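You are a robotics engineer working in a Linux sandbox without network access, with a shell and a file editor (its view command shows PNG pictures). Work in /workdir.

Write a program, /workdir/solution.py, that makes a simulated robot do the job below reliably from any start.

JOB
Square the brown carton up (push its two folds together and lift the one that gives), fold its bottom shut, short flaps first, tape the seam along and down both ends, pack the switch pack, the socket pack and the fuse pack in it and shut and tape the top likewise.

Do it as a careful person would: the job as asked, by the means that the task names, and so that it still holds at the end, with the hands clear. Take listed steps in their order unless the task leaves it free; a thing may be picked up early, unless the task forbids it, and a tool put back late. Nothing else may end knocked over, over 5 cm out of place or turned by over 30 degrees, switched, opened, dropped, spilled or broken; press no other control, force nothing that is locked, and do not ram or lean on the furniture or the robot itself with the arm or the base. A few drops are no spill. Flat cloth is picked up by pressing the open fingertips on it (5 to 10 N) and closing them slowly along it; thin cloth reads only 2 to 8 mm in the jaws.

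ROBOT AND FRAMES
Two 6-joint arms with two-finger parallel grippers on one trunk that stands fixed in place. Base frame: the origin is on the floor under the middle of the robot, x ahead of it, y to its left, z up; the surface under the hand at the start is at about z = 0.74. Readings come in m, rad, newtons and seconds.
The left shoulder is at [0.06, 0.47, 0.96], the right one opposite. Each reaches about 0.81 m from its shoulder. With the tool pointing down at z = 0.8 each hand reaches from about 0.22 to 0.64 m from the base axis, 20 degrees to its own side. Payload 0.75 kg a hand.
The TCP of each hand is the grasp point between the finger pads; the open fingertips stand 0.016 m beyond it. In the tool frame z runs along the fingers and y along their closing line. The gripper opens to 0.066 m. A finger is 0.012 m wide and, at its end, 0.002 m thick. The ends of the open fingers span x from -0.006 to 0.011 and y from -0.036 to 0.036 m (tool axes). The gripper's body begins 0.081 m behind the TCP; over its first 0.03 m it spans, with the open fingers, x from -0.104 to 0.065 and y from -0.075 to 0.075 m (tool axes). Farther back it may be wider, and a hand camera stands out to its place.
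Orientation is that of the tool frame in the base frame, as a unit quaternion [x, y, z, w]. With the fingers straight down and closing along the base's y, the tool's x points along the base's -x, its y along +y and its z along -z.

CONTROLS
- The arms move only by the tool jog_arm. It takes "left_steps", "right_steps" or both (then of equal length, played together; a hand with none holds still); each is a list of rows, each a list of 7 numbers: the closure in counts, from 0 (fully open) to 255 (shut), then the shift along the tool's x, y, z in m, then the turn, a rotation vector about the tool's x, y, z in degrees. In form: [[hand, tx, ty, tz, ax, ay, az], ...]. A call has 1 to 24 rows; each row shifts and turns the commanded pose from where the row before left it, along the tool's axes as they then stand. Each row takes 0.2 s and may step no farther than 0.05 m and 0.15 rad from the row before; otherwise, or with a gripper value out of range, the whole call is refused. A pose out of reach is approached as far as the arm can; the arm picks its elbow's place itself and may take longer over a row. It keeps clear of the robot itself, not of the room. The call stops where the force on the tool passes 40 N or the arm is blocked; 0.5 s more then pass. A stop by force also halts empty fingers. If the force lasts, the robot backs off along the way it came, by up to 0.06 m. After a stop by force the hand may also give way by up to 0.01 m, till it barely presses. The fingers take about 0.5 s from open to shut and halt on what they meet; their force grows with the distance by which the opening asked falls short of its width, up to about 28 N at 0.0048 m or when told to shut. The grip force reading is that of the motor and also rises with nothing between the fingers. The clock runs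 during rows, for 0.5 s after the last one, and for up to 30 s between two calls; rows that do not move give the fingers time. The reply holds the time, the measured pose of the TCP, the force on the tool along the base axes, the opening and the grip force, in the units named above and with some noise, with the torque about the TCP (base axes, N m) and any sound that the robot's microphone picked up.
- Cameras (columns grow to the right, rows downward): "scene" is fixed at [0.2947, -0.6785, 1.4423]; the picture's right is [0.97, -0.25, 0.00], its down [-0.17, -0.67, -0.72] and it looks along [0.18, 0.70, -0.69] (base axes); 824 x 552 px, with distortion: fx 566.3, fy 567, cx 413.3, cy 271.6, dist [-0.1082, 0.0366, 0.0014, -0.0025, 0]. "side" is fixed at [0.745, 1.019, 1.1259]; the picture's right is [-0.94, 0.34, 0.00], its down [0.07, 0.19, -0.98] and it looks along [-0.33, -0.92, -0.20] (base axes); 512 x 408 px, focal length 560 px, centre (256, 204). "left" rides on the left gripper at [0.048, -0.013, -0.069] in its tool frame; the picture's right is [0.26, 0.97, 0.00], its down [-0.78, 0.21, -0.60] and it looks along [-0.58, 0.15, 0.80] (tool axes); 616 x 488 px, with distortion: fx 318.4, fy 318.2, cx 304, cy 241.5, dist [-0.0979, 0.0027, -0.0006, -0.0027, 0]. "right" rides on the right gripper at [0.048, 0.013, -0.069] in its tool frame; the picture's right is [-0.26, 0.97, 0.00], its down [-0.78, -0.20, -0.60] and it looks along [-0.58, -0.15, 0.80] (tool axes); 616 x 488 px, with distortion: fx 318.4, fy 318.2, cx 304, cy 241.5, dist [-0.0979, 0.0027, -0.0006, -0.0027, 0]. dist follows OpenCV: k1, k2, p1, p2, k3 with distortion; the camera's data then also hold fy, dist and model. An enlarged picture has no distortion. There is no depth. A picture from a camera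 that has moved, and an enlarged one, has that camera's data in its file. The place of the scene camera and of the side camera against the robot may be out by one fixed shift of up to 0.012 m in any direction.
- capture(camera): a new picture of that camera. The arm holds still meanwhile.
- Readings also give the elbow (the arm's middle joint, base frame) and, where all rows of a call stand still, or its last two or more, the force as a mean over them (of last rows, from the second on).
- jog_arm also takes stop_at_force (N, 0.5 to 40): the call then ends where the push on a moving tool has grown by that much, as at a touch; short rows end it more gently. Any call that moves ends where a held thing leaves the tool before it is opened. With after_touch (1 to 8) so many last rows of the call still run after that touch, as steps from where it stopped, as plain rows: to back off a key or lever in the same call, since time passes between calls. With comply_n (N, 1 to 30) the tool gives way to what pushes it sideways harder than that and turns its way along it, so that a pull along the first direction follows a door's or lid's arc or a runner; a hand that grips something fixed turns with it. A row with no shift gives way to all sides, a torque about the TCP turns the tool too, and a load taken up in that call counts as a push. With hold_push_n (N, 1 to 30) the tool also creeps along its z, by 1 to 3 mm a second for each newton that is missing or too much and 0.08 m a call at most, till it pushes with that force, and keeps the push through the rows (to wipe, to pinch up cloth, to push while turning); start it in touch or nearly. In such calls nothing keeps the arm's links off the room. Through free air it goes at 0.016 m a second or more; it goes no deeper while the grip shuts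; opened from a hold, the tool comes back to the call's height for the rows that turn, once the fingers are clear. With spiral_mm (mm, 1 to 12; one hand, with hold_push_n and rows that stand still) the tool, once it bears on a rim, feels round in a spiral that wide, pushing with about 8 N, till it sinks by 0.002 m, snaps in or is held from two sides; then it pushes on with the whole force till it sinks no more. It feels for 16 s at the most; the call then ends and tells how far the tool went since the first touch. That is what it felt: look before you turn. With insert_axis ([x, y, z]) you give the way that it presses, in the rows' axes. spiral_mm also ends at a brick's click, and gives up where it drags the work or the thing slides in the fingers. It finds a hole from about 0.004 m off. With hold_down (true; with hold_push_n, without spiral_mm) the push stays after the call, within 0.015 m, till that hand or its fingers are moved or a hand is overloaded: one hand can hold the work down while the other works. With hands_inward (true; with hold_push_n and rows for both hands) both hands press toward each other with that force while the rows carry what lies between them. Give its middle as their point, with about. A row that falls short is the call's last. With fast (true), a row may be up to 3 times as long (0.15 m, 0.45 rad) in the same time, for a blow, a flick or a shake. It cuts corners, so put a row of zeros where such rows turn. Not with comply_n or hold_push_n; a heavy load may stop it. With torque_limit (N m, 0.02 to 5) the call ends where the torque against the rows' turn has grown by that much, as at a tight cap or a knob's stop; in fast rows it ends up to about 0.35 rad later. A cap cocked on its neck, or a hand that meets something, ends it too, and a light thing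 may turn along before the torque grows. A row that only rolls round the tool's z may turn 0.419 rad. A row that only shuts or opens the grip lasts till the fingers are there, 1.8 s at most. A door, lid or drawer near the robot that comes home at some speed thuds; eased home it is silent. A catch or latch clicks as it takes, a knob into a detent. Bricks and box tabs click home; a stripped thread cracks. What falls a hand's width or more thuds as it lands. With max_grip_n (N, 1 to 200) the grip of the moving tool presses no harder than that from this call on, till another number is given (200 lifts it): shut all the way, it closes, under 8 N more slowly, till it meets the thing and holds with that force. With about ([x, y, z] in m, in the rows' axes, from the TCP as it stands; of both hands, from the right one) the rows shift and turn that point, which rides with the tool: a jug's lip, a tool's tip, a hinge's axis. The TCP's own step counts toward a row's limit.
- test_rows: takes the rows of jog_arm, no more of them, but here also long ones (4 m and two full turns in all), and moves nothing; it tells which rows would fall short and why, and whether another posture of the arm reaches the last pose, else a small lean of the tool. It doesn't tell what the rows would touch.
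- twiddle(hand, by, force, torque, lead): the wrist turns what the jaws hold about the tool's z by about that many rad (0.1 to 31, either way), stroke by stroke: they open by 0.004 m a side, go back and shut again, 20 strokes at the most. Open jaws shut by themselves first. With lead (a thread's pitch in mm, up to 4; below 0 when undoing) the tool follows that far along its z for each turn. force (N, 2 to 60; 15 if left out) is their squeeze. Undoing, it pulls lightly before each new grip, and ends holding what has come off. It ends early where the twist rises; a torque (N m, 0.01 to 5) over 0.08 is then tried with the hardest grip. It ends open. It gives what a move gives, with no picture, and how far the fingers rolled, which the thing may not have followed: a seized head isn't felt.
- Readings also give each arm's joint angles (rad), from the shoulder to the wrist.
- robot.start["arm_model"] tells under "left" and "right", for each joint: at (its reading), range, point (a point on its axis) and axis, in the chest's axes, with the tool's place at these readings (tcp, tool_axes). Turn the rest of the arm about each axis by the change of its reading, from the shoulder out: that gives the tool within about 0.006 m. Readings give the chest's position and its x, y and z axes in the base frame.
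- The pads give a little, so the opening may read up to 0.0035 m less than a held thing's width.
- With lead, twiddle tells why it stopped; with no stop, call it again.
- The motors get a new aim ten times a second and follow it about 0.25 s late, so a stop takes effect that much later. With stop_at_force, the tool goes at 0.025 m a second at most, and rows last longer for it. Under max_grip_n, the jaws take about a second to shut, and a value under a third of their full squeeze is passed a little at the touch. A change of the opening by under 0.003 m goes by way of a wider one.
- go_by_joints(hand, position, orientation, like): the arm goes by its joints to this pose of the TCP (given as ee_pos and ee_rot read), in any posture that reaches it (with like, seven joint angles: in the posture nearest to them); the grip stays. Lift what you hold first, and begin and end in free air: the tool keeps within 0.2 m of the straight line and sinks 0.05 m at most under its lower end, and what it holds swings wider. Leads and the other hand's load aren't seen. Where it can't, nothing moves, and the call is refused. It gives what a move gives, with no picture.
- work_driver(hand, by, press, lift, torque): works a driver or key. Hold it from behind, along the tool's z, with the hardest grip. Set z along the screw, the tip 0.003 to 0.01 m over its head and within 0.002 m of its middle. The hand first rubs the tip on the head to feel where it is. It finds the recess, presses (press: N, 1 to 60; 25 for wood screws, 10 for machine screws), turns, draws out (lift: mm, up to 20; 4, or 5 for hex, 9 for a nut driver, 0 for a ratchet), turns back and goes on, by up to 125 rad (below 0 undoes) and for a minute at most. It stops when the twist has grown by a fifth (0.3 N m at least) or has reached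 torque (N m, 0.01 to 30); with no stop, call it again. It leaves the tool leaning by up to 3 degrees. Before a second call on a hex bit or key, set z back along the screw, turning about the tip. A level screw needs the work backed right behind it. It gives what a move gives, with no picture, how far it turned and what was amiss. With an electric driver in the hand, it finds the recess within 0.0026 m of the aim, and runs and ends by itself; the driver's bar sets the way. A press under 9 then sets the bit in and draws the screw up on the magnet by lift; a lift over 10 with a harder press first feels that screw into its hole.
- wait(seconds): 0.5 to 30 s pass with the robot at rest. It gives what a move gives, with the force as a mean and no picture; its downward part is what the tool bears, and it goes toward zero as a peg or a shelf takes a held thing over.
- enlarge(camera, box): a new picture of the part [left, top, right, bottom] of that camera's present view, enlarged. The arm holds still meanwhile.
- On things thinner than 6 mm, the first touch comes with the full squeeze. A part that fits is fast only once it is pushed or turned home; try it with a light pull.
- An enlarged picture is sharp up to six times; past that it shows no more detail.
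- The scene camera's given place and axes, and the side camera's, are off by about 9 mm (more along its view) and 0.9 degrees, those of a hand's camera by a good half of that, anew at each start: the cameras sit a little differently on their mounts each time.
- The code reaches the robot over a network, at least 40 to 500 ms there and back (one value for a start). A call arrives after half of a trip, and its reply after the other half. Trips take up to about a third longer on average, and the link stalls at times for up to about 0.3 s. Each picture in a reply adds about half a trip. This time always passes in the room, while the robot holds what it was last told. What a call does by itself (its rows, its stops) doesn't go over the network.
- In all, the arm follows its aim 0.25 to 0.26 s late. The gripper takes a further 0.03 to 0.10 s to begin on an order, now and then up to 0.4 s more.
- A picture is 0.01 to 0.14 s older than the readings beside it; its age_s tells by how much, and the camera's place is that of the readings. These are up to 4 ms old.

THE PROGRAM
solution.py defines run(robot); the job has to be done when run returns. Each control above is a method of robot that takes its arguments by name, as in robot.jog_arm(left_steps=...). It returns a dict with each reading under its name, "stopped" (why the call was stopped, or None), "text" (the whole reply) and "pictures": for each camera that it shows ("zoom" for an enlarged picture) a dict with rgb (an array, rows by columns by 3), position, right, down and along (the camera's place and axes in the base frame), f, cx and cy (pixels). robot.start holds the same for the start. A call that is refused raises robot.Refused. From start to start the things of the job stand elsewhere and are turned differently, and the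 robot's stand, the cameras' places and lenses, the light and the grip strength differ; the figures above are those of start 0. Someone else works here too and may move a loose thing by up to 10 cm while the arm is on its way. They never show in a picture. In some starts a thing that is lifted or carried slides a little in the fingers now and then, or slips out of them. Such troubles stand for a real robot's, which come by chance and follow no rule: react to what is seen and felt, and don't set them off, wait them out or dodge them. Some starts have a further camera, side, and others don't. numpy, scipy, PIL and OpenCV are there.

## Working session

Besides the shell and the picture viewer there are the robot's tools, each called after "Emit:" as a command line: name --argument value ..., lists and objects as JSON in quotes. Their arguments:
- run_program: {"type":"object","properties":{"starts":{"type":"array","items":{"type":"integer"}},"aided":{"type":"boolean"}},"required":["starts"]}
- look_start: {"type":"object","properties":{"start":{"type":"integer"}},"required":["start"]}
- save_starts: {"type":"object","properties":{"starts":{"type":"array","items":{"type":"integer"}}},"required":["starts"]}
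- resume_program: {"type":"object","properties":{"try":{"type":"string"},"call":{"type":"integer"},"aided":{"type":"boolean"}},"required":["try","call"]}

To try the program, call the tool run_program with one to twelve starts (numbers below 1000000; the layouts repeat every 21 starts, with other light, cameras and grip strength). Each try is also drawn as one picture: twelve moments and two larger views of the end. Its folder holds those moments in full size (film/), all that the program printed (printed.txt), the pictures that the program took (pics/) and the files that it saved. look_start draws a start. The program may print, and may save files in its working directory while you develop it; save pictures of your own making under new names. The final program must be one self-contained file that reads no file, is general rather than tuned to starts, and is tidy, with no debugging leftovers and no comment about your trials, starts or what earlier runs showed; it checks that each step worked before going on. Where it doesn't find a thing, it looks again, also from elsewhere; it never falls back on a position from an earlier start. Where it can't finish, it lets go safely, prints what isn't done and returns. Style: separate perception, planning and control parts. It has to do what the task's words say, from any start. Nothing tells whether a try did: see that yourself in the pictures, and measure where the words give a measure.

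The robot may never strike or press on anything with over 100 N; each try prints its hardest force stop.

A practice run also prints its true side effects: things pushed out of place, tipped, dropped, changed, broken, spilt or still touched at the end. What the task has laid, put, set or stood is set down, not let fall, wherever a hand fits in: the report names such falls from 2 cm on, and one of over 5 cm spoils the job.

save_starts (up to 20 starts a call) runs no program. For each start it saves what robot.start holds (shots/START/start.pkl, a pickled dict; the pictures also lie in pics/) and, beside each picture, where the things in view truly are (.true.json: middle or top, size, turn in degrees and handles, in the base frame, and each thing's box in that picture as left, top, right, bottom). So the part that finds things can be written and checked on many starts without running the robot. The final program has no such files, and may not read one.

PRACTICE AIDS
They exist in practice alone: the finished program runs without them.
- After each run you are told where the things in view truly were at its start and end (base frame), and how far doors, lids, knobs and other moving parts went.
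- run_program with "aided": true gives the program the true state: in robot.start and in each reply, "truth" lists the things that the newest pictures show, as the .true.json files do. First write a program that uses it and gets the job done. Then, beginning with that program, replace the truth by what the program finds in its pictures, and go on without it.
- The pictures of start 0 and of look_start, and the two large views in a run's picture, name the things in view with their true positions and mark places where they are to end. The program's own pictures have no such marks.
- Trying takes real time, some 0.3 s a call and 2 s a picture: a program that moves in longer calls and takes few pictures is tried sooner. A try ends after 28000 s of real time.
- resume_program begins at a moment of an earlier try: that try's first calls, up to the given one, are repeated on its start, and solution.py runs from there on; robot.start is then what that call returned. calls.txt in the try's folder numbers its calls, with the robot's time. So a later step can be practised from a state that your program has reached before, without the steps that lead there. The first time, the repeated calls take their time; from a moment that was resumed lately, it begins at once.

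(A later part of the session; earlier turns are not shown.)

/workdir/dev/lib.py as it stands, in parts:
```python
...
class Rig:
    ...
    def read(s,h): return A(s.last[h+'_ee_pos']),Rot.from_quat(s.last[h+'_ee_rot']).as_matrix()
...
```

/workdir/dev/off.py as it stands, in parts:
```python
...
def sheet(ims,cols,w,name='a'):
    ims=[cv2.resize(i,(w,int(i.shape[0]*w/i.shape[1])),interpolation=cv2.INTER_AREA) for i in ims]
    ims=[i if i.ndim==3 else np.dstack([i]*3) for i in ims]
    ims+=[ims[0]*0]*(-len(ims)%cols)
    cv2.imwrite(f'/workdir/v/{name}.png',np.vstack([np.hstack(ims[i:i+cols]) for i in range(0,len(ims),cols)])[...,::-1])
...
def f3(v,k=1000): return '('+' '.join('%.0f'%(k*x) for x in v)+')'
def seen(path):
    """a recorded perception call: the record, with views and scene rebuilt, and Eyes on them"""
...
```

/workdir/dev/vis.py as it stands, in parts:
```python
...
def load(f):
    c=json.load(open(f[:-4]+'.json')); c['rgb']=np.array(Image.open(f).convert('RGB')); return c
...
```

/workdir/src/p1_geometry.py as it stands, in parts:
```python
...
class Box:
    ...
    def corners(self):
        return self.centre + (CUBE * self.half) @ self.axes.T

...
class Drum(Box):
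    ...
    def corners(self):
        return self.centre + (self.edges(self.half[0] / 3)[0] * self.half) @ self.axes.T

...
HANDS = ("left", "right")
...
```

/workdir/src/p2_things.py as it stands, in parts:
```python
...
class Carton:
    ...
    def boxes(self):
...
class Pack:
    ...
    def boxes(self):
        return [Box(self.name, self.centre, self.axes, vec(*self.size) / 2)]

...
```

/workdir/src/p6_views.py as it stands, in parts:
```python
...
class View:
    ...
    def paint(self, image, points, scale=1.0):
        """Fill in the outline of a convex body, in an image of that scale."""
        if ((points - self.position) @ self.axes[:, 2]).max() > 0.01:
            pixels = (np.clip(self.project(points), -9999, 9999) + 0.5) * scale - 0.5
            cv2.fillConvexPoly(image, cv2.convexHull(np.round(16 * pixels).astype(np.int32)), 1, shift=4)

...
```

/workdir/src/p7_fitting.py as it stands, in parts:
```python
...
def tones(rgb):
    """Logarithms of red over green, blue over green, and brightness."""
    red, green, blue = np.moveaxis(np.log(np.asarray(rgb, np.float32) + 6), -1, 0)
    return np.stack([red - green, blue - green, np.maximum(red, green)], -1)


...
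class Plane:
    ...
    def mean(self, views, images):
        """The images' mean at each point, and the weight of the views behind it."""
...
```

```bash
cd /workdir; cat src/p9_job.py
```

```text
# ======================================================================================
# The job
# ======================================================================================

CLAMPING, PRESSING, DRAGGING, HOLDING = 6, 6, 9, 12    # newtons
BRUSHING = 0.02                                  # a hand may push an open flap aside by this much at the most
CREASING = 8                                     # seconds that a crease is held for it to set

# Try by try: how hard the flat carton's folds are pushed together, and how much wider the right hand is opened for it.
SQUEEZES = ((24, 0.001), (26, 0.003), (28, 0.005), (28, -0.001), (30, 0.002), (30, 0.007), (30, -0.003))


def stage(plans, index, shift=0):
    """The poses of one stage for each hand."""
    return {hand: [(point + shift, tool) for point, tool in plan.stages[index]] for hand, plan in plans.items()}


class Job:
    """The steps of the job. Each looks before it acts, checks its result and tries again if need be."""

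    def __init__(self, robot):
        self.scene, self.control = Scene(), Control(robot)
        self.arms, self.planner = self.control.arms, Planner(self.control, self.scene)
        self.mover = Mover(self.control, self.planner)
        self.eyes = Eyes(self.control, self.mover, self.scene)
        self.work = WORK
        self.way_off = None                      # by which the left hand leaves the carton, while it holds it
        self.set_down = None                     # lays down what a hand holds, if one does

    def steps(self):
        return [("look the table over", self.eyes.survey),
                ("square the carton up", self.square),
                ("stand the carton bottom up", lambda: self.turn_over(-90)),
                ("fold the bottom shut", self.fold_bottom),
                ("tape the bottom", self.tape),
                ("stand the carton on its bottom", lambda: self.turn_over(180)),
                ("open the top flaps wide", self.splay),
                *[(f"pack the {name}", lambda name=name: self.pack(name)) for name in PACK_SIZES],
                ("fold the top shut", self.fold_top),
                ("tape the top", self.tape)]

    # ---------------------------------------------------------------- shared parts

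    def best(self, hand, plans, without=(), touch=(), opening=OPEN, least=-0.004):
        """The best of the plans that leave room, or None."""
        ranked = self.planner.rank(hand, plans, self.scene.boxes(without), opening, touch)
        return next((plan for plan in ranked if plan.room > least), None)

    def both(self, make, without, touch, openings, least=-0.004):
        """The best plans for the two hands together."""
        self.control.opening.update(zip(HANDS, openings))
        boxes = self.scene.boxes(without)
        return self.planner.pair({hand: self.planner.rank(hand, make(self.arms[hand]), boxes, touch=touch)
                                  for hand in HANDS}, least)

    def beside(self, hand, plans, sweep):
        """The plan for holding the carton that best keeps clear of the other arm's postures."""
        def merit(plan):
            apart = min(self.planner.clearance(hand, plan.path, [], touch=("table",), partner=q).min() for q in sweep)
            return plan.score + 3 * min(apart / 0.03, 1)

        plans = self.planner.rank(hand, plans, self.scene.boxes(("carton upper",)), touch=("carton", *PACK_SIZES))
        if not plans:
            raise Failure(f"the {hand} hand cannot hold the carton")
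        return max(plans, key=merit)

    def begin(self, plans):
        self.mover.reach_both({hand: plan.path[0] for hand, plan in plans.items()})

    def begin_alone(self, hand, plan, allowed=None):
        """Bring a hand to the start of its plan, with the other one out of the plan's way."""
        partner = self.control.aim[other(hand)]
        if self.planner.clearance(hand, plan.path, [], touch=("table",), partner=partner).min() < 0.02:
            self.mover.park(other(hand))
        self.mover.reach(hand, plan.path[0], allowed)

    # ---------------------------------------------------------------- making room

    def slide(self, plans):
        """Press on a thing from the hands' places above it, slide it and lift off."""
        follow, down = self.mover.follow, -DRAGGING / len(plans) ** 0.5 * Z
        ways = {hand: plan.stages[2][0][0] - plan.stages[1][0][0] for hand, plan in plans.items()}
        follow(stage(plans, 1, 0.006 * Z), 0.015)
        follow(stage(plans, 1), 0.003, 2, push=dict.fromkeys(plans, down))
        follow(stage(plans, 2), 0.008, 1, push={hand: down - 0.35 * down[2] * way / max(np.linalg.norm(way), 0.02)
                                                for hand, way in ways.items()})
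        follow(stage(plans, 2), push=dict.fromkeys(plans, down / 3))
        follow(stage(plans, 3), 0.008)

    def slides(self, pack, zone):
        """Ways to slide a pack to a better place, the best first: the hand, its plan and the pack there."""
        places, badness = pack_places(self.scene, pack, zone, self.work, self.arms["left"].shoulder)
        moves = places - places[0]
        cost = badness + 0.1 * np.linalg.norm(moves[:, :2], axis=1) + np.abs(moves[:, 2]) / 9000
        cost[~moves.any(1) | (badness > max(0.7 * badness[0], badness[0] - 0.015))] = np.inf
        reached = np.array([stretch(places, self.arms[hand].shoulder) < 0.03 for hand in HANDS])
        cost = np.where(reached & reached[:, :1], cost, np.inf)
        for _ in range(40):
            side, index = np.unravel_index(cost.argmin(), cost.shape)
            if np.isinf(cost[side, index]):
                return
            plans = sliding_plans(places[0], places[index], pack.size[2] * Z, pack.size)
            plan = self.best(HANDS[side], plans, touch=(pack.name,), least=0.002)
            if plan is not None:
                yield HANDS[side], plan, Pack(pack.name, *places[index], pack.size)
            cost[side, (np.abs(places - places[index]) < (0.035, 0.035, 40)).all(1)] = np.inf

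    def slide_pack(self, name, zone, suits=lambda pack: True):
        """Slide a pack to a better place, one that suits if there is any. Returns whether it could."""
        chosen = None
        for option in itertools.islice(self.slides(self.scene.packs[name], zone), 6):
            if suits(option[2]):
                chosen = option
                break
            chosen = chosen or option
        if chosen:
            hand, plan, goal = chosen
            self.control.opening[hand] = plan.label
            self.begin_alone(hand, plan)
            self.slide({hand: plan})
            self.eyes.find_pack(goal, hand)
        return bool(chosen)

    def clear(self, zone, gather=False):
        """Slide the packs out of a zone and, if asked, into the left hand's reach."""
        slides = dict.fromkeys(self.scene.packs, 3)
        while True:
            far = {name: stretch(pack.centre, self.arms["left"].shoulder) for name, pack in self.scene.packs.items()}
            relay = [RELAY] if gather and max(far.values()) > 0.03 else []
            zones = {name: zone + (relay if far[name] < 0 else []) for name in sorted(far, key=far.get, reverse=True)}
            astray = [name for name in zones
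                      if pack_gap(self.scene.packs[name], zones[name]) < 0 or gather and far[name] > 0]
            moved = next((name for name in astray if slides[name] and self.slide_pack(name, zones[name])), None)
            if moved is None:
                return
            slides[moved] -= 1

    def make_room(self):
        """Slide the packs and the flat carton till the hands have room at both folds."""
        for attempt in range(4):
            flat = self.scene.carton
            goal = squaring_place(self.scene, self.arms["left"].shoulder) if attempt < 3 else flat
            halfway = replace(flat, x=(flat.x + goal.x) / 2, y=(flat.y + goal.y) / 2, yaw=(flat.yaw + goal.yaw) / 2)
            self.clear(squaring_zone(goal) + [halfway.ground()] + work_zone(self.work), gather=True)
            if is_near(flat, goal, 0.005, 1):
                return
            plans = self.both(lambda arm: shoving_plans(arm, flat, goal), (), ("carton", "table"), (0.03, 0.03))
            self.begin(plans)
            self.slide(plans)
            self.eyes.find_carton(goal, [flat])

    # ---------------------------------------------------------------- squaring and turning

    def square(self):
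        self.work = work_place(self.scene)
        for force, wider in SQUEEZES:
            if self.scene.carton.corner < 10:
                self.make_room()
            before = self.scene.carton
            force = min(force, strongest_squeeze(vec(before.x, before.y, before.yaw), self.arms["left"].shoulder))
            opened = self.push_folds(force if before.corner < 10 else 6, wider)
            expected = with_corner(before, 92, SQUARING_SLIDE * (before.corner < 10)) if opened else before
            carton = self.eyes.find_carton(expected, [before, with_corner(before, 55)])
            if abs(carton.corner - 90) < 9:
                return
        raise Failure("the carton does not stay square")

    def push_folds(self, force, wider):
        """Open the carton past square and hold it there. Returns whether it gave."""
        control, mover, carton = self.control, self.mover, self.scene.carton
        plans = self.both(lambda arm: squaring_plans(arm, carton), ("carton",), ("table",),
                          (SQUARING_OPENINGS["left"], SQUARING_OPENINGS["right"] + wider), -0.014)
        left_down = {"left": -4 * Z}
        down = {**left_down, "right": -4 * Z * (carton.corner < 10)}
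        above, beside, touching, seated = ({hand: [plan.stages[index][k]] for hand, plan in plans.items()}
                                           for index, k in ((1, 0), (1, 1), (2, 0), (2, 1)))

        def span(pose=control.pose):
            return np.linalg.norm(pose("left")[0] - pose("right")[0])

        self.begin(plans)
        mover.follow(above, 0.015)
        mover.follow(beside, 0.003, 1, push=left_down)
        stopped = (mover.follow(touching, 0.002, push=left_down, squeeze=3)
                   or mover.follow(seated, hold=2, push=down, squeeze=4) or span() < span(control.aimed) - 0.008
                   or mover.follow(seated, hold=3, push=down, squeeze=force))
        flat = span()
        stopped = (stopped or mover.follow({"right": plans["right"].stages[3]}, 0.003, squeeze=force)
                   or mover.follow(stage(plans, 4), 0.005, push=left_down, squeeze=min(force, 10)))
        if stopped or carton.corner < 10 and flat - span() < 0.005:
            mover.follow(above, 0.005)
            mover.follow(stage(plans, 0), 0.015)
            return False
        if not mover.follow(stage(plans, 5), 0.005, squeeze=4):
            mover.follow(stage(plans, 6), 0.006)
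        mover.shift("left", 0.1 * Z - 0.04 * carton.axes[:, 0])
        for _ in range(8):
            if (control.pose("right")[0][2] < OVER_SQUARE or control.shortfall("right")[2] < -0.013
                    or mover.shift("right", -0.006 * Z, 0.003)):
                break
        control.wait(CREASING)
        mover.shift("right", 0.13 * Z + 0.06 * carton.axes[:, 0], 0.01)
        return True

    def turn_over(self, roll):
        """Roll the carton about its length between both hands and set it down at the work place."""
        def turned(carton):
            if roll == 180:
                return replace(self.work, upper=carton.lower, lower=carton.upper), (180, -180)
            return replace(self.work, upper=carton.upper, lower=carton.lower, corner=carton.corner), (roll,)

        self.clear(work_zone(self.work))
        if roll == 180:
            self.work = packing_place(self.work)
            self.set_straight(lambda carton: self.carrying(carton, *turned(carton)))
        goal, rolls = turned(self.scene.carton)
        self.carry(goal, rolls)
        self.eyes.find_carton(goal)
        self.set_straight(self.in_place)

    def in_place(self, carton):
        return is_near(carton, self.work, 0.025, 8) and abs(carton.corner - 90) < 10

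    def set_straight(self, suits):
        """Bring the standing carton to the work place, unless it suits as it stands."""
        for _ in range(2):
            carton = self.scene.carton
            if suits(carton):
                return
            goal = replace(self.work, upper=carton.upper, lower=carton.lower)
            self.carry(goal, (0,))
            self.eyes.find_carton(goal, [carton])

    def carrying(self, carton, goal, rolls):
        """The best plans for taking the carton to the goal with one of the rolls, or None."""
        options = []
        for roll in rolls:
            try:
                options.append(self.both(lambda arm: turning_plans(arm, carton, goal, roll), ("carton",), (),
                                         (0, OPEN), -0.008))
            except Failure:
                continue
        return max(options, key=lambda plans: sum(plan.score for plan in plans.values()), default=None)

    def carry(self, goal, rolls):
        plans, follow = self.carrying(self.scene.carton, goal, rolls), self.mover.follow
        if plans is None:
            raise Failure("the hands cannot carry the carton")
        self.begin(plans)
        follow(stage(plans, 1))
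        follow(stage(plans, 2), 0.004)
        follow(stage(plans, 2), hold=4, squeeze=CLAMPING)
        follow(stage(plans, 3), 0.02, squeeze=CLAMPING)
        follow(stage(plans, 4), 0.006, squeeze=CLAMPING)
        self.scene.carton = goal
        follow(stage(plans, 5), 0.005)
        follow(stage(plans, 6))

    # ---------------------------------------------------------------- flaps

    def push_flaps(self, plans):
        """Swing the flaps from the hands' places above them. Returns the plans that got through."""
        self.mover.follow(stage(plans, 1), 0.012)
        if self.mover.insist(stage(plans, 2)):
            return plans
        self.mover.follow({hand: plan.stages[1] + plan.stages[0] for hand, plan in plans.items()}, 0.015)
        return {}

    def push_together(self, plans):
        self.begin(plans)
        return self.push_flaps(plans)

    def push_in_turn(self, plans):
        """The right hand holds its short flap down till the far long flap lies on it, and then folds the near one."""
        follow, carton = self.mover.follow, self.scene.carton
        hold = self.beside("right", pressing_plans(self.arms["right"], carton), plans["left"].path)
        self.begin({"left": plans["left"], "right": hold})
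        follow({"right": hold.stages[1] + hold.stages[2]}, 0.008)
        follow({"right": hold.stages[3]}, push={"right": -PRESSING * Z})
        through = self.push_flaps({"left": plans["left"]})
        follow({"right": hold.stages[4]}, 0.012)
        if through:
            self.mover.shift("left", 0 * Z, hold=3, push={"left": -PRESSING * Z})
            self.scene.carton = replace(carton, upper=(90, 90, carton.upper[2], 90))
            if self.mover.try_reach("right", plans["right"].path[0]):
                self.control.settle("right")
                through |= self.push_flaps({"right": plans["right"]})
        return through

    def swing(self, long, goal, rest, hold=CREASING, in_turn=False):
        """Swing the short or the long flaps to an angle and see where they come to rest."""
        carton, sides = self.scene.carton, (2, 3) if long else (0, 1)
        plans = self.both(lambda arm: flap_plans(arm, carton, long, goal), [f"carton upper flap {k}" for k in sides],
                          ("carton", *PACK_SIZES), (0, 0), -0.012)
        through = self.push_in_turn(plans) if in_turn else self.push_together(plans)
        if through:
            self.control.wait(hold)
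            self.mover.follow(stage(through, 3), 0.015)
        upper = [rest if k in sides else max(angle, 86) if long and goal > 0 else angle
                 for k, angle in enumerate(carton.upper)]
        return self.eyes.find_carton(replace(carton, upper=tuple(upper)), [carton]).upper

    def fold_bottom(self):
        for _ in range(4):
            flaps = self.swing(False, 158, 88)
            if min(flaps[:2]) > 76 and min(self.swing(True, 94, 53, 5)[2:]) > 40:
                return
        raise Failure("the bottom flaps do not stay folded")

    def splay(self):
        for long, goal, rest, enough in ((False, -105, -60, -45), (True, -34, -18, -11)):
            for _ in range(2):
                if max(self.swing(long, goal, rest, 6)[2 * long:2 * long + 2]) < enough:
                    break

    def fold_top(self):
        """The packs keep the short flaps from being creased, so they are held till a long one lies on them."""
        for _ in range(4):
            if min(self.scene.carton.upper[:2]) < 45:
                self.swing(False, 104, 60)
            if self.scene.carton.upper[3] < 20:
                self.tuck()
            if self.scene.carton.upper[3] >= 8 and min(self.swing(True, 94, 53, 5, in_turn=True)[2:]) > 35:
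                return
        raise Failure("the top flaps do not stay folded")

    def tuck(self):
        carton, follow = self.scene.carton, self.mover.follow
        plans = self.both(lambda arm: tucking_plans(arm, carton), [f"carton upper flap {k}" for k in (0, 1, 3)],
                          ("carton", *PACK_SIZES), (0, OPEN), -0.015)
        self.begin(plans)
        follow(stage(plans, 1), 0.012)
        follow(stage(plans, 2), 0.006)
        for pose, (_, opening) in zip(plans["right"].stages[3], TUCKING):
            self.control.opening["right"] = opening
            follow({"right": [pose]}, 0.005, push={"right": -PRESSING * Z})
        self.control.wait(CREASING)
        self.control.opening["right"] = OPEN
        follow(stage(plans, 4), 0.012)
        self.eyes.find_carton(replace(carton, upper=(84, 82, carton.upper[2], 24)), [carton])

    # ---------------------------------------------------------------- packing

    def packing_plans(self, pack, brushing=0.008):
        """The best grip for which the left hand can both pick the pack up and put it in, with its plan.

        The hand may brush the open flaps aside by as much as is given.
        """
        best, slots = None, pack_slots(self.scene, pack)
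        for grip, cost in pack_grips(pack):
            pick = self.best("left", picking_plans(pack, grip), (pack.name,), ("table",), least=0)
            place = pick and self.placing(pack, slots, grip, brushing)
            if place and (best is None or pick.score + place.score - cost > best[0]):
                best = pick.score + place.score - cost, grip, pick
        return best and best[1:]

    def placing(self, pack, slots, grip, brushing=BRUSHING):
        plans = [placing_plan(self.scene.carton, slot, grip) for slot in slots]
        return self.best("left", plans, (pack.name,), (*PACK_SIZES, "table", "carton lower"), pack.size[1], -brushing)

    def pack(self, name):
        for attempt in range(8):
            pack = self.eyes.find_pack(self.scene.packs[name], nearer_hand(self.arms, self.scene.packs[name].centre))
            if is_inside(self.scene.carton, pack):
                return
            found = self.packing_plans(pack) or attempt and self.packing_plans(pack, BRUSHING)
            if not found:
                self.slide_pack(name, [], self.packing_plans)
                continue
            try:
                self.put_in(pack, *found)
            except Slip:
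                self.release("left")
        raise Failure(f"the {name} is not in the carton")

    def take_up(self, hand, plan, width, force):
        """Shut the hand on a thing. Returns whether it has it; if not, the hand has gone up again."""
        self.control.grip(hand, 0, max_grip_n=force)
        if abs(self.control.width(hand) - width) < 0.005:
            return True
        self.control.grip(hand, OPEN)
        self.mover.follow({hand: plan.stages[0]})
        return False

    def release(self, hand, opening=OPEN):
        self.arms[hand].held, self.arms[hand].load, self.set_down = np.zeros((0, 4)), (0.0, np.zeros(3)), None
        self.control.grip(hand, opening)

    def lay_back(self, hand, plan, index, allowed=None):
        """Put what the hand holds back where the plan's stage of that index took it."""
        if not self.mover.try_reach(hand, plan.path[-1], allowed):
            self.begin_alone(hand, plan, allowed)
        self.control.settle(hand)
        (point, tool), = plan.stages[index]
        self.mover.follow({hand: [(point + 0.025 * Z, tool)]}, 0.015)
        self.mover.follow({hand: [(point, tool)]}, 0.005)
        self.release(hand)
        self.mover.follow({hand: plan.stages[0]}, 0.015)

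    def put_in(self, pack, grip, pick):
        control, mover, scene, eyes = self.control, self.mover, self.scene, self.eyes
        control.opening["left"] = OPEN
        self.begin_alone("left", pick)
        mover.follow({"left": pick.stages[1]}, 0.008)
        if not self.take_up("left", pick, pack.size[1], 200):
            return
        self.arms["left"].held, self.set_down = grip.spheres(pack.spheres()), lambda: self.lay_back("left", pick, 1)
        del scene.packs[pack.name]
        try:
            mover.follow({"left": pick.stages[2]}, 0.01)
            control.check_hold("left", pack.size[1])
            place = self.placing(pack, pack_slots(scene, pack), grip)
            self.begin_alone("left", place)
            control.check_hold("left", pack.size[1])
            views = eyes.look(["right"], scene.carton.at(0, 0, 0.1), 0.33, 35)
            body = [Box(pack.name, np.zeros(3), np.eye(3), np.array(pack.size) / 2)]
            grip = eyes.find_held("left", grip, body, pack.name, [*views, eyes.take("left")]) or grip
            eyes.find_carton(scene.carton, hands=["right"], views=views)
            slot = min(pack_slots(scene, pack), key=lambda own: abs(wrap(own.yaw - place.label.yaw)))
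            place, pack = placing_plan(scene.carton, slot, grip), slot
            mover.follow({"left": place.stages[0] + place.stages[1]}, 0.008)
            mover.follow({"left": place.stages[2]}, 0.004)
        finally:
            scene.packs[pack.name] = pack
        self.release("left", pack.size[1] + 0.007)
        mover.follow({"left": place.stages[3]}, 0.012)

    # ---------------------------------------------------------------- taping

    def tape(self):
        """Run strips till one is whole, and leave the gun where it was taken from."""
        def suits(carton):
            return self.in_place(carton) and self.taping(replace(carton, yaw=carton.yaw - 2))

        if not suits(self.scene.carton):
            self.work = work_place(self.scene)
            self.set_straight(suits)
        home, rips, taped, tracks = None, 0, False, list(TRACKS)
        for _ in range(10):
            gun = self.eyes.find_gun()
            if (taped or not tracks) and is_near(gun, home, 0.03, 18):
                break
            plan = self.grasp_gun()
            home = home or self.scene.gun
            try:
                self.lift_gun(plan, home)
                if tracks and not taped:
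                    rips += self.lay_tape(tracks[0])
                    taped, tracks = rips >= END_RIPS - 1, tracks[1:]
                self.set_down()
            except Slip:
                self.release("right")
                self.scene.gun = home
        carton = self.eyes.find_carton(self.scene.carton, [replace(self.scene.carton, upper=(87, 87, 52, 52))])
        if not taped or min(carton.upper[2:]) < 70:
            raise Failure("the tape does not run over the whole seam")
        self.scene.carton = replace(carton, upper=SHUT_FLAPS)

    def taping(self, carton):
        return self.best("right", [taping_plan(carton, GUN_GRIP)], ("carton", "gun", *PACK_SIZES), ("table",),
                         HANDLE_WIDTH, -0.02)

    def gun_level(self, path):
        """Whether the gun never hangs with its upper side down on the path, which it would slip from."""
        return (self.arms["right"].pose(path)[1] @ GUN_SLANT.T)[:, 2, 2].min() > -0.25

    def grasp_gun(self):
        for _ in range(4):
            plan = self.best("right", gun_plans(self.scene.gun), ("gun handle",), ("table",), least=-0.012)
            if plan is None:
                break
            self.control.opening["right"] = OPEN
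            self.begin_alone("right", plan)
            self.mover.follow({"right": plan.stages[1]})
            self.mover.follow({"right": plan.stages[2]}, 0.008)
            if self.take_up("right", plan, HANDLE_WIDTH, 200):
                return plan
            self.eyes.find_gun()
        raise Failure("the tape gun cannot be picked up")

    def lift_gun(self, plan, home):
        def put_back():
            self.lay_back("right", back, 2, self.gun_level)
            self.scene.gun = home

        arm = self.arms["right"]
        back = self.best("right", gun_plans(home), ("gun",), ("table",), least=-0.012) or plan
        arm.held, arm.load = GUN_GRIP.spheres(GUN_SPHERES), (GUN_MASS, GUN_GRIP.in_tool(GUN_BALANCE))
        self.scene.gun, self.set_down = None, put_back
        self.mover.follow({"right": plan.stages[3]}, 0.012)
        self.control.check_hold("right", HANDLE_WIDTH)

    def hold_carton(self, astride, gun_plan):
        """The left hand presses on the shut flaps, clear of the gun's way."""
        self.control.opening["left"] = OPEN if astride else 0
        sweep = self.planner.along({"right": [pose for poses in gun_plan.stages for pose in poses]}, 0.02)["right"]
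        plan = self.beside("left", holding_plans(self.arms["left"], self.scene.carton, astride), sweep)
        push = HOLDING * (0.25 * astride * self.scene.carton.axes[:, 0] - Z)
        self.mover.reach("left", plan.path[0])
        self.mover.follow({"left": plan.stages[1]}, 0.012)
        self.mover.follow({"left": plan.stages[1]}, hold=3, push={"left": push})
        self.way_off = plan.stages[2]

    def let_go_of_carton(self):
        if self.way_off:
            self.mover.follow({"left": self.way_off}, 0.01)
            self.mover.park("left")
        self.way_off = None

    def lay_tape(self, track):
        """Bring the gun to the seam, see how it sits and run a strip. Returns what `run_strip` does."""
        scene, eyes, views = self.scene, self.eyes, []
        plan = self.taping(scene.carton)
        if plan is None:
            raise Failure("the gun cannot reach the seam")
        self.begin_alone("right", plan, self.gun_level)
        self.control.check_hold("right", HANDLE_WIDTH)
        for slope, bearing in ((25, 178), (45, 210)):
            views += eyes.look(["left"], scene.carton.at(0.12, 0, SHUT + 0.07), 0.36, slope,
                               side=heading(scene.carton.yaw + bearing))
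        grip = eyes.find_held("right", GUN_GRIP, GUN_PARTS, "gun", views) or GUN_GRIP
        roller = Roller(self.mover, eyes.find_carton(scene.carton, hands=["left"], views=views), grip, *track)
        self.hold_carton(True, taping_plan(scene.carton, grip, ("up", "held")))
        try:
            return self.run_strip(roller)
        except Snag:
            roller.lift_off()
            return 0
        finally:
            self.let_go_of_carton()

    def run_strip(self, roller):
        """Up one end, along the seam and down the other end. Returns how often the unbroken tape ripped on that one."""
        roller.roll(TAPING["beside"], step=0.015)
        roller.ascend(TAPING["up"])
        top = roller.climb(TAPING["over"]) + roller.roll(TAPING["on"] + TAPING["held"], Z)
        if top.count("rip") < 2:
            raise Snag("the tape does not take")
        self.scene.carton = replace(self.scene.carton, upper=SHUT_FLAPS)
        self.let_go_of_carton()
        top += roller.roll(TAPING["along"], Z) + roller.roll(TAPING["last"])
        self.hold_carton(False, taping_plan(roller.carton, roller.grip, ("round", "down", "cut")))
        top += roller.roll(TAPING["round"])
        last = roller.descend(TAPING["down"])
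        roller.roll(TAPING["cut"], step=0.006)
        return 0 if "snap" in top else unbroken(last)

    # ---------------------------------------------------------------- ending

    def withdraw(self):
        """Lay down what is held and take both hands clear."""
        try:
            if self.set_down is not None:
                self.set_down()
        finally:
            for hand in HANDS:
                self.mover.park(hand)


def run(robot):
    job = Job(robot)
    steps = job.steps()
    try:
        while steps:
            steps[0][1]()
            steps.pop(0)
    except (Failure, robot.Refused) as trouble:
        print(f"Stopped: {trouble}. Not done: {'; '.join(name for name, _ in steps)}.")
    try:
        job.withdraw()
    except (Failure, robot.Refused) as trouble:
        print(f"The hands could not be cleared: {trouble}.")
```

```bash
cd /workdir; cat dev/cs.py; echo ------; cat dev/ev.py; echo -----; cat dev/off.py; echo ----; cat dev/ly.py; ls runs | tail -40
```

```text
exec(open('/workdir/dev/off.py').read())
def mask(v,boxes,er):
    m=np.zeros(v.free.shape,np.uint8)
    for b in boxes: v.paint(m,b.corners())
    return (cv2.erode(m,np.ones((er,er),np.uint8)) if er>0 else cv2.dilate(m,np.ones((-er,-er),np.uint8)))>0
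for r in sys.argv[1:]:
  for run in sorted(glob.glob(f'/workdir/runs/{r}*')):
    P={h:[] for h in HANDS}; M={h:[] for h in HANDS}; B={h:[] for h in HANDS}
    for f in sorted(glob.glob(run+'/see*_carton.pkl'))[1:9]:
        d=seen(f); e=d['eyes']; c=d['got']
        if c is None or min(c.upper)>70 or any(len(a.held) for a in e.control.arms.values()): continue
        if '49' in run and min(c.upper)<-20: c=replace(c,upper=(-60,-60,0,0))
        for v,m in zip(d['views'],e.maps(d['views'],'carton')):
            k=mask(v,c.boxes(),9)&v.free; P[v.hand].append(cv2.GaussianBlur(v.rgb,(0,0),1.)[k][::7]); M[v.hand].append(m[k].mean())
            k=mask(v,c.boxes(),-61)&~mask(v,c.boxes(),-9)&v.free; B[v.hand].append(m[k].mean())
    o=run[14:]
    for h in HANDS:
        p=np.vstack(P[h]); o+=' | %s in %.2f min %.2f out %.2f max %.2f sat %.2f'%(f3(e.card[h],100),np.mean(M[h]),min(M[h]),np.mean(B[h]),max(B[h]),(p[:,0]>250).mean())
        if len(sys.argv)==2 and '49' in r:
            t=tones(p)
            for lo in range(0,256,25):
                k=(p[:,2]>=lo)&(p[:,2]<lo+25)
                if k.sum()>50: print(h,lo,k.sum(),np.median(p[k],0),np.percentile(t[k,0],(5,50,95)),np.percentile(t[k,1],(5,50,95)))
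    print(o,flush=True)
------
# re-run carton perception on the recorded pictures
exec(open('/workdir/dev/off.py').read())
def moved(t,sh):
    p=turn(Z,sh[2])@vec(t.x-.45,t.y+.1,0)+vec(.45+sh[0],sh[1]-.1,0); return replace(t,x=p[0],y=p[1],yaw=t.yaw+sh[2])
class Out(Exception): pass
def nolook(*a,**k): raise Out
ims=[]
for f in sorted(sum([glob.glob(f'/workdir/runs/{a}*_carton.pkl' if '/' in a else f'/workdir/runs/{a}*/see*_carton.pkl') for a in sys.argv[1:] if a[0]!='-'],[])):
    d=seen(f); e=d['eyes']; ex,lk=d['args']; e.look=nolook
    if ex.lying and '-l' not in sys.argv: continue
    Q=[]; fit=e.fit
    def g(*a,**k): r=fit(*a,**k); Q.append(round(float(r[1]),2)); return r
    e.fit=g
    try: got=e.find_carton(ex,lk,views=d['views'])
    except (Out,Failure): got=None
    o=f[14:-11]+' q%s'%Q
    if got and d['truth']:
        t=moved(true_carton(type('S',(),dict(truth=d['truth']))),d['shift']); err=np.array(got.upper)-t.upper
        if '-a' not in sys.argv and np.abs(err).max()<8 and np.hypot(got.x-t.x,got.y-t.y)<.003: continue
        o+=' %s %.1f c%.0f %s true %s exp %s'%(f3((got.x-t.x,got.y-t.y)),got.yaw-t.yaw,got.corner-t.corner,f3(err,1),f3(t.upper,1),f3(ex.upper,1))
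    print(o)
    if '-p' in sys.argv: ims+=[draw(v,(got or ex).boxes()) for v in d['views']]
if ims: sheet(ims,2 if len(ims)<5 else 3,616 if len(ims)<5 else 500)
-----
import glob,pickle,sys,time
exec(compile(''.join(open(f).read() for f in sorted(glob.glob('/workdir/src/p[1-9]_*.py'))),'prog','exec'))
np.set_printoptions(precision=3,suppress=True,linewidth=200)
def survey(run):
    raw,mounts,truth=pickle.load(open(f'/workdir/runs/{run}/survey.pkl','rb'))
    arms={h:Arm(h) for h in HANDS}
    for h in HANDS: arms[h].camera=mounts[h]
    views=[]
    for p,h,q,o in raw:
        p['rgb']=cv2.imdecode(p['rgb'],1); views.append(View(p,h,mounts[h],arms,q,o))
    return views,mounts,truth
def calibrated(run):
    import os
    views,mounts,truth=survey(run); f=f'/workdir/runs/{run}/cal2.pkl'; arms=views[0].arms
    if os.path.exists(f):
        pts,miss,c=pickle.load(open(f,'rb'))
        for h in HANDS: arms[h].offsets,arms[h].camera=c[h]
        for v in views: v.place()
    else:
        pts,miss=calibrate(views,mounts); pickle.dump((pts,miss,{h:(arms[h].offsets,arms[h].camera) for h in HANDS}),open(f,'wb'))
    return views,pts,miss,truth
def sheet(ims,cols,w,name='a'):
    ims=[cv2.resize(i,(w,int(i.shape[0]*w/i.shape[1])),interpolation=cv2.INTER_AREA) for i in ims]
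    ims=[i if i.ndim==3 else np.dstack([i]*3) for i in ims]
    ims+=[ims[0]*0]*(-len(ims)%cols)
    cv2.imwrite(f'/workdir/v/{name}.png',np.vstack([np.hstack(ims[i:i+cols]) for i in range(0,len(ims),cols)])[...,::-1])
import os
def shim():
    src=open('/workdir/dev/aid.py').read(); a=src.index('def true_pose'); b=src.index('RealEyes = Eyes'); exec(src[a:b],globals())
shim()
def f3(v,k=1000): return '('+' '.join('%.0f'%(k*x) for x in v)+')'
def seen(path):
    """a recorded perception call: the record, with views and scene rebuilt, and Eyes on them"""
    d=pickle.load(open(path,'rb')); arms={h:Arm(h) for h in HANDS}
    for h in HANDS: a=arms[h]; a.offsets,a.seat,a.camera,a.held=d['arms'][h]
    views=[]
    for png,hand,f,mid,q,o in d['views']:
        v=View.__new__(View); v.arms,v.hand,v.f,v.middle,v.postures,v.openings,v.rgb=arms,hand,f,mid,q,o,cv2.imdecode(png,1); v.place(); views.append(v)
    d['views']=views; d['scene']=unplain(d['scene']); d['args']=unplain(d['args']); d['got']=unplain(d['got'])
    e=Eyes.__new__(Eyes); e.scene,e.card,e.mounts=d['scene'],d['card'],d['mounts']
    e.control=type('C',(),dict(arms=arms,pose=staticmethod(lambda h:d['poses'][h])))(); d['eyes']=e
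    return d
def draw(view,boxes,col=(0,255,255),im=None):
    im=view.rgb.copy() if im is None else im
    for b in boxes:
        pts,dirs=b.edges(.004); P=b.centre+(pts*b.half)@b.axes.T
        vis=~np.any([o.hides(P,view.position) for o in boxes],axis=0)
        for x,y in view.project(P[vis]):
            if 0<=x<im.shape[1]-.5 and 0<=y<im.shape[0]-.5: im[int(round(y)),int(round(x))]=col
    return im
----
exec(open('/workdir/dev/off.py').read())
import collections
class Out(Exception): pass
st=collections.Counter()
files=sorted(f for r in sys.argv[2:] for f in glob.glob(f'/workdir/runs/{r}*/see*_lying.pkl'))[int(sys.argv[1])::2]
for f in files:
    d=seen(f); e=d['eyes']; exp,name,hand=d['args'][:3]; V=list(d['views']); Q=[]
    def look(*a,**k):
        if not V: raise Out
        return [V.pop(0)]
    e.look=look; rf=e.fit
    def fit(*a): r=rf(*a); Q.append((round(float(r[1]),2),r[0])); return r
    e.fit=fit
    try: got=e.find_lying(exp,name,hand); res='ok'
    except Out: res='more'
    except Failure: res='FAIL'
    t=d['truth'].get(name if name!='gun' else 'red tape gun'); sh=d['shift']
    if t:
        c=t['handles'][0] if name=='gun' else t['centre']; p=turn(Z,sh[2])@vec(c[0]-.45,c[1]+.1,0)+vec(.45+sh[0],sh[1]-.1,0); ty=t['yaw']+sh[2]
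    elif d['got']: p=d['got'].centre; ty=d['got'].yaw
    else: p=exp.centre; ty=exp.yaw
    E=[(q,round(1000*np.hypot(*(v[:2]-p[:2]))),round(wrap(v[2]-ty,180))) for q,v in Q]
    bad=E[-1][1]>5 or abs(E[-1][2])>3
    st[name,res,len(Q),bool(bad)]+=1
    if bad or res!='ok' or len(Q)>2 or E[-1][0]<.6: print(f[14:-10],name,res,E,flush=True)
print(sorted(st.items()))
076_start23
076_start32
077_start23
077_start25
077_start26
077_start27
077_start28
077_start29
078_start10
078_start12
078_start13
078_start14
078_start16
078_start17
078_start19
078_start3
078_start9
079_start23
079_start25
079_start27
079_start28
079_start30
079_start31
079_start34
079_start38
079_start42
079_start43
080_start23
081_start20
081_start41
081_start44
081_start45
081_start46
081_start47
081_start48
081_start49
081_start50
081_start51
081_start52
081_start53
```

```bash
cd /workdir; cat > dev/cs2.py <<'EOF'
exec(open('/workdir/dev/off.py').read())
def mask(v,boxes,er):
    m=np.zeros(v.free.shape,np.uint8)
    for b in boxes: v.paint(m,b.corners())
    return (cv2.erode(m,np.ones((er,er),np.uint8)) if er>0 else cv2.dilate(m,np.ones((-er,-er),np.uint8)))>0
D={}
for r in sys.argv[1:]:
  for run in sorted(glob.glob(f'/workdir/runs/{r}*')):
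    P={h:[] for h in HANDS}; B={h:[] for h in HANDS}
    for f in sorted(glob.glob(run+'/see*_carton.pkl'))[1:11]:
        d=seen(f); e=d['eyes']; c=d['got']
        if c is None or min(c.upper)>70 or any(len(a.held) for a in e.control.arms.values()): continue
        if '49' in run and min(c.upper)<-20: continue
        for v in d['views']:
            g=cv2.GaussianBlur(v.rgb,(0,0),1.)
            k=mask(v,c.boxes(),9)&v.free; P[v.hand].append(g[k][::23])
            k=mask(v,c.boxes(),-81)&~mask(v,c.boxes(),-9)&v.free; B[v.hand].append(g[k][::23])
    for h in HANDS: D[run[14:],h]=(np.vstack(P[h]),np.vstack(B[h]),e.card[h])
pickle.dump(D,open('/tmp/cols.pkl','wb'))
EOF
OMP_NUM_THREADS=1 python3 dev/cs2.py 081 079 078; cat > dev/cs3.py <<'EOF'
exec(open('/workdir/dev/off.py').read())
D=pickle.load(open('/tmp/cols.pkl','rb'))
ims=[]
keys=[k for k in D if k[0] in sys.argv[1:]]
for k in keys:
    P,B,card=D[k]
    for ch in (0,1):
        im=np.zeros((200,260,3))
        for j,S in enumerate((P,B)):
            t=tones(S)-card
            H=np.histogram2d(-t[:,ch],t[:,2],bins=(200,260),range=((-.5,.5),(-2,.6)))[0]
            im[...,j]=np.clip(np.log1p(H)*70,0,255)
        im=im.astype(np.uint8); im[::20,:,2]=160; im[:,::50,2]=160; im[100,:,2]=255
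        cv2.putText(im,k[0][4:]+k[1][0]+' rb'[ch+1],(3,12),0,.4,(255,255,255))
        ims.append(im)
sheet(ims,4,330)
EOF
OMP_NUM_THREADS=1 python3 dev/cs3.py 081_start49 081_start44 081_start45 081_start50 079_start30
```

```text
(no output)
```

View /workdir/v/a.png

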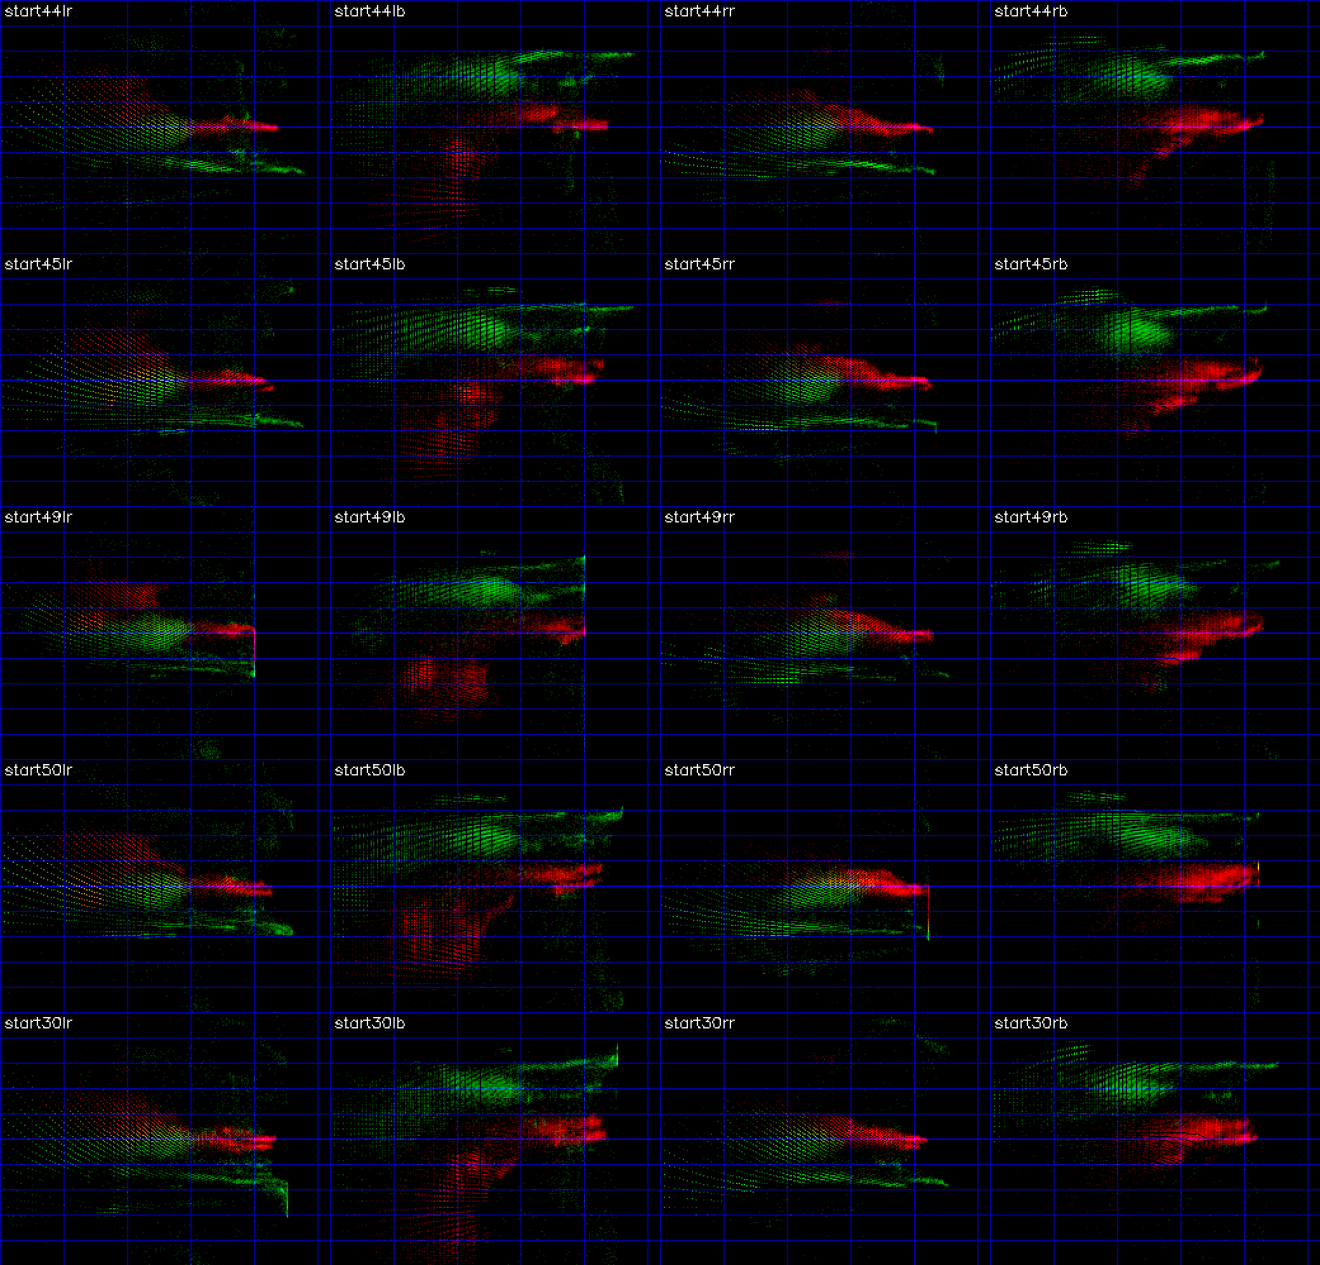

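```bash
cd /workdir; OMP_NUM_THREADS=1 python3 - <<'EOF'
exec(open('/workdir/dev/off.py').read())
D=pickle.load(open('/tmp/cols.pkl','rb'))
for k,(P,B,c) in sorted(D.items(),key=lambda kv:kv[1][2][2]):
    print(k[0][9:],k[1][0],f3(c,100),'%.2f %.2f'%((P[:,0]>250).mean(),(P[:,1]>250).mean()),end=' | ')
EOF
echo; cat dev/ed.py; cat src/p6_views.py | sed -n 1,80p
```

```text
3 r (20 -32 471) 0.00 0.00 | 42 l (22 -35 494) 0.00 0.00 | 41 l (19 -32 498) 0.00 0.00 | 3 l (19 -28 500) 0.00 0.00 | 41 r (20 -32 502) 0.00 0.00 | 48 l (21 -30 505) 0.00 0.00 | 16 r (20 -30 505) 0.00 0.00 | 43 r (23 -36 508) 0.00 0.00 | 46 l (23 -39 509) 0.00 0.00 | 53 r (19 -30 511) 0.00 0.00 | 16 l (22 -32 511) 0.00 0.00 | 47 r (22 -36 512) 0.00 0.00 | 43 l (18 -32 512) 0.00 0.00 | 53 l (22 -35 514) 0.00 0.00 | 38 r (20 -34 515) 0.00 0.00 | 45 l (16 -34 515) 0.00 0.00 | 12 r (25 -38 516) 0.00 0.00 | 44 l (24 -39 516) 0.00 0.00 | 48 r (18 -27 518) 0.00 0.00 | 47 l (25 -35 518) 0.00 0.00 | 30 r (27 -43 518) 0.00 0.00 | 12 l (20 -33 518) 0.00 0.00 | 52 l (21 -33 519) 0.00 0.00 | 28 r (19 -31 519) 0.00 0.00 | 13 r (20 -31 519) 0.00 0.00 | 19 l (21 -32 519) 0.00 0.00 | 28 l (25 -37 520) 0.00 0.00 | 9 r (21 -33 521) 0.00 0.00 | 27 l (23 -38 523) 0.00 0.00 | 52 r (21 -34 524) 0.00 0.00 | 20 l (19 -29 525) 0.00 0.00 | 42 r (26 -35 525) 0.00 0.00 | 51 l (23 -33 526) 0.00 0.00 | 23 l (16 -29 526) 0.00 0.00 | 23 r (11 -26 526) 0.00 0.00 | 50 l (18 -31 526) 0.00 0.00 | 19 r (23 -32 526) 0.00 0.00 | 10 l (29 -39 527) 0.00 0.00 | 9 l (12 -28 527) 0.00 0.00 | 27 r (23 -36 528) 0.00 0.00 | 34 r (14 -30 528) 0.00 0.00 | 49 r (20 -32 528) 0.00 0.00 | 44 r (21 -35 529) 0.00 0.00 | 25 r (20 -34 529) 0.00 0.00 | 30 l (31 -44 530) 0.00 0.00 | 13 l (18 -31 530) 0.00 0.00 | 46 r (27 -41 530) 0.00 0.00 | 38 l (22 -32 531)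 0.00 0.00 | 20 r (19 -30 531) 0.00 0.00 | 14 l (19 -27 535) 0.00 0.00 | 31 r (24 -36 536) 0.00 0.00 | 25 l (20 -35 538) 0.00 0.00 | 31 l (21 -35 538) 0.00 0.00 | 45 r (21 -37 539) 0.00 0.00 | 51 r (24 -35 540) 0.00 0.00 | 17 l (24 -33 540) 0.00 0.00 | 17 r (27 -38 540) 0.06 0.00 | 34 l (18 -31 541) 0.04 0.00 | 50 r (21 -28 545) 0.02 0.00 | 14 r (21 -34 548) 0.02 0.00 | 10 r (21 -35 549) 0.13 0.00 | 49 l (17 -30 556) 0.05 0.00 | 
def sub(f,a,b):
    import glob
    f=glob.glob(f'/workdir/src/{f}_*.py')[0] if len(f)==2 else f
    s=open(f).read(); assert s.count(a)==1,(f,s.count(a),a); open(f,'w').write(s.replace(a,b))
def between(f,a,b,new):
    import glob
    f=glob.glob(f'/workdir/src/{f}_*.py')[0] if len(f)==2 else f
    s=open(f).read(); i=s.index(a); j=s.index(b,i+1) if b else len(s); open(f,'w').write(s[:i]+new+s[j:])


# ======================================================================================
# Perception: pictures and calibration
# ======================================================================================

# Postures from which the hands' cameras see the whole table, with every joint at varied angles.
SURVEY = {"left": [[0.98, 0.21, 1.71, 0.06, 0.7, 0.44], [1.07, 0.31, 1.73, -0.96, 1.09, -0.72],
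                   [0.69, 0.6, 0.96, 0.1, 1.83, 0.34], [0.73, 0.56, 0.76, 0.4, 1.69, 0.68],
                   [0.18, 0.27, 1.29, 0.52, 1.68, -0.55], [-0.28, 0.15, 1.93, 1.02, 1.55, 0.06],
                   [-0.01, 0.01, 2.05, -2.33, -1.43, 2.46], [0.91, 0.62, 0.8, 2.78, -1.47, 1.74]],
          "right": [[0.78, 0.22, 1.46, 0.11, 1.36, 0.47], [1.09, 0.4, 1.48, -0.61, 1.69, 0.55],
                    [1.11, 0.19, 1.92, -0.84, 1.3, -0.51], [1.2, 0.31, 1.11, -0.61, 1.77, -2.16],
                    [1.05, 0.76, 0.88, -0.85, 1.96, -1.43], [0.41, 0.41, 0.94, -0.43, 1.99, -1.66],
                    [-0.04, 0.1, 1.55, 0.58, 1.58, -0.42], [-0.24, 0.05, 1.86, -2.14, -1.45, -2.33]]}
FINGER_OUTLINE = np.array([[x, y, z] for xs, ys, z in (((-0.003, 0.008), (0, 0.003), 0.016),
                                                       ((-0.047, 0.021), (0.012, 0.042), -0.056))
                           for x in xs for y in ys])
BALL = unit([point for point in itertools.product((-1, 0, 1), repeat=3) if any(point)])


def camera_pose(picture):
    return np.array(picture["position"]), np.column_stack([picture[key] for key in ("right", "down", "along")])


def given_mount(reading, hand):
    """The place of a hand's camera in the tool's frame, as the robot gives it."""
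    position, axes = camera_pose(reading["pictures"][hand])
    tool = Rotation.from_quat(reading[hand + "_ee_rot"]).as_matrix()
    return tool.T @ (position - reading[hand + "_ee_pos"]), from_rotvec(to_rotvec(tool.T @ axes))


class View:
    """A picture from a hand's camera, freed of distortion. `free` is false where it shows the robot."""

    def __init__(self, picture, hand, mount, arms, postures, openings):
        self.arms, self.hand, self.postures, self.openings = arms, hand, dict(postures), dict(openings)
        self.f, self.middle = picture["f"], vec(picture["cx"], picture["cy"])
        pinhole = np.array([[self.f, 0, self.middle[0]], [0, self.f, self.middle[1]], [0, 0, 1]])
        lens = pinhole + np.diag([0, picture.get("fy", self.f) - self.f, 0])
        self.rgb = cv2.undistort(np.ascontiguousarray(picture["rgb"][..., :3]), lens,
                                 np.array(picture.get("dist", [0.0] * 5)), None, pinhole)
        position, axes = camera_pose(picture)
        tool = from_rotvec(to_rotvec(axes)) @ mount[1].T
        fine = arms[hand].read_joints(position - tool @ mount[0], tool, postures[hand][4] < 0)
        if np.abs(fine - postures[hand]).max() < 0.015:
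            self.postures[hand] = fine
        self.place()

    @cached_property
    def smooth(self):
        """The picture with even grain in light and shade."""
        return np.sqrt(cv2.GaussianBlur(self.rgb.astype(np.float32), (0, 0), 0.7) + 4)

    def place(self):
        """Work out the camera's pose and the robot's outline from the arms' present calibration."""
        arm = self.arms[self.hand]
        point, tool = arm.pose(self.postures[self.hand], at=np.zeros(3))
        self.position, self.axes = point + tool @ arm.camera[0], tool @ arm.camera[1]
        hidden = np.zeros(self.rgb.shape[:2], np.uint8)
        for side in (1, -1):
            finger = (FINGER_OUTLINE + self.openings[self.hand] / 2 * Y) * vec(1, side, 1)
            self.paint(hidden, point + finger @ tool.T)
        partner = other(self.hand)
        centres, radii = self.arms[partner].spheres(self.postures[partner], self.openings[partner])
        first = FINGERS + len(BODY_SPHERES)
        for k, (centre, radius) in enumerate(zip(centres, radii + 0.012)):
            if not first <= k < first + len(self.arms[partner].held):
                self.paint(hidden, centre + radius * BALL)
        self.free = cv2.dilate(hidden, np.ones((11, 11), np.uint8)) == 0

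    def paint(self, image, points, scale=1.0):
        """Fill in the outline of a convex body, in an image of that scale."""
        if ((points - self.position) @ self.axes[:, 2]).max() > 0.01:
            pixels = (np.clip(self.project(points), -9999, 9999) + 0.5) * scale - 0.5
            cv2.fillConvexPoly(image, cv2.convexHull(np.round(16 * pixels).astype(np.int32)), 1, shift=4)

    def rays(self, pixels):
        flat = (pixels - self.middle) / self.f
        return np.concatenate([flat, np.ones_like(flat[..., :1])], -1) @ self.axes.T
```

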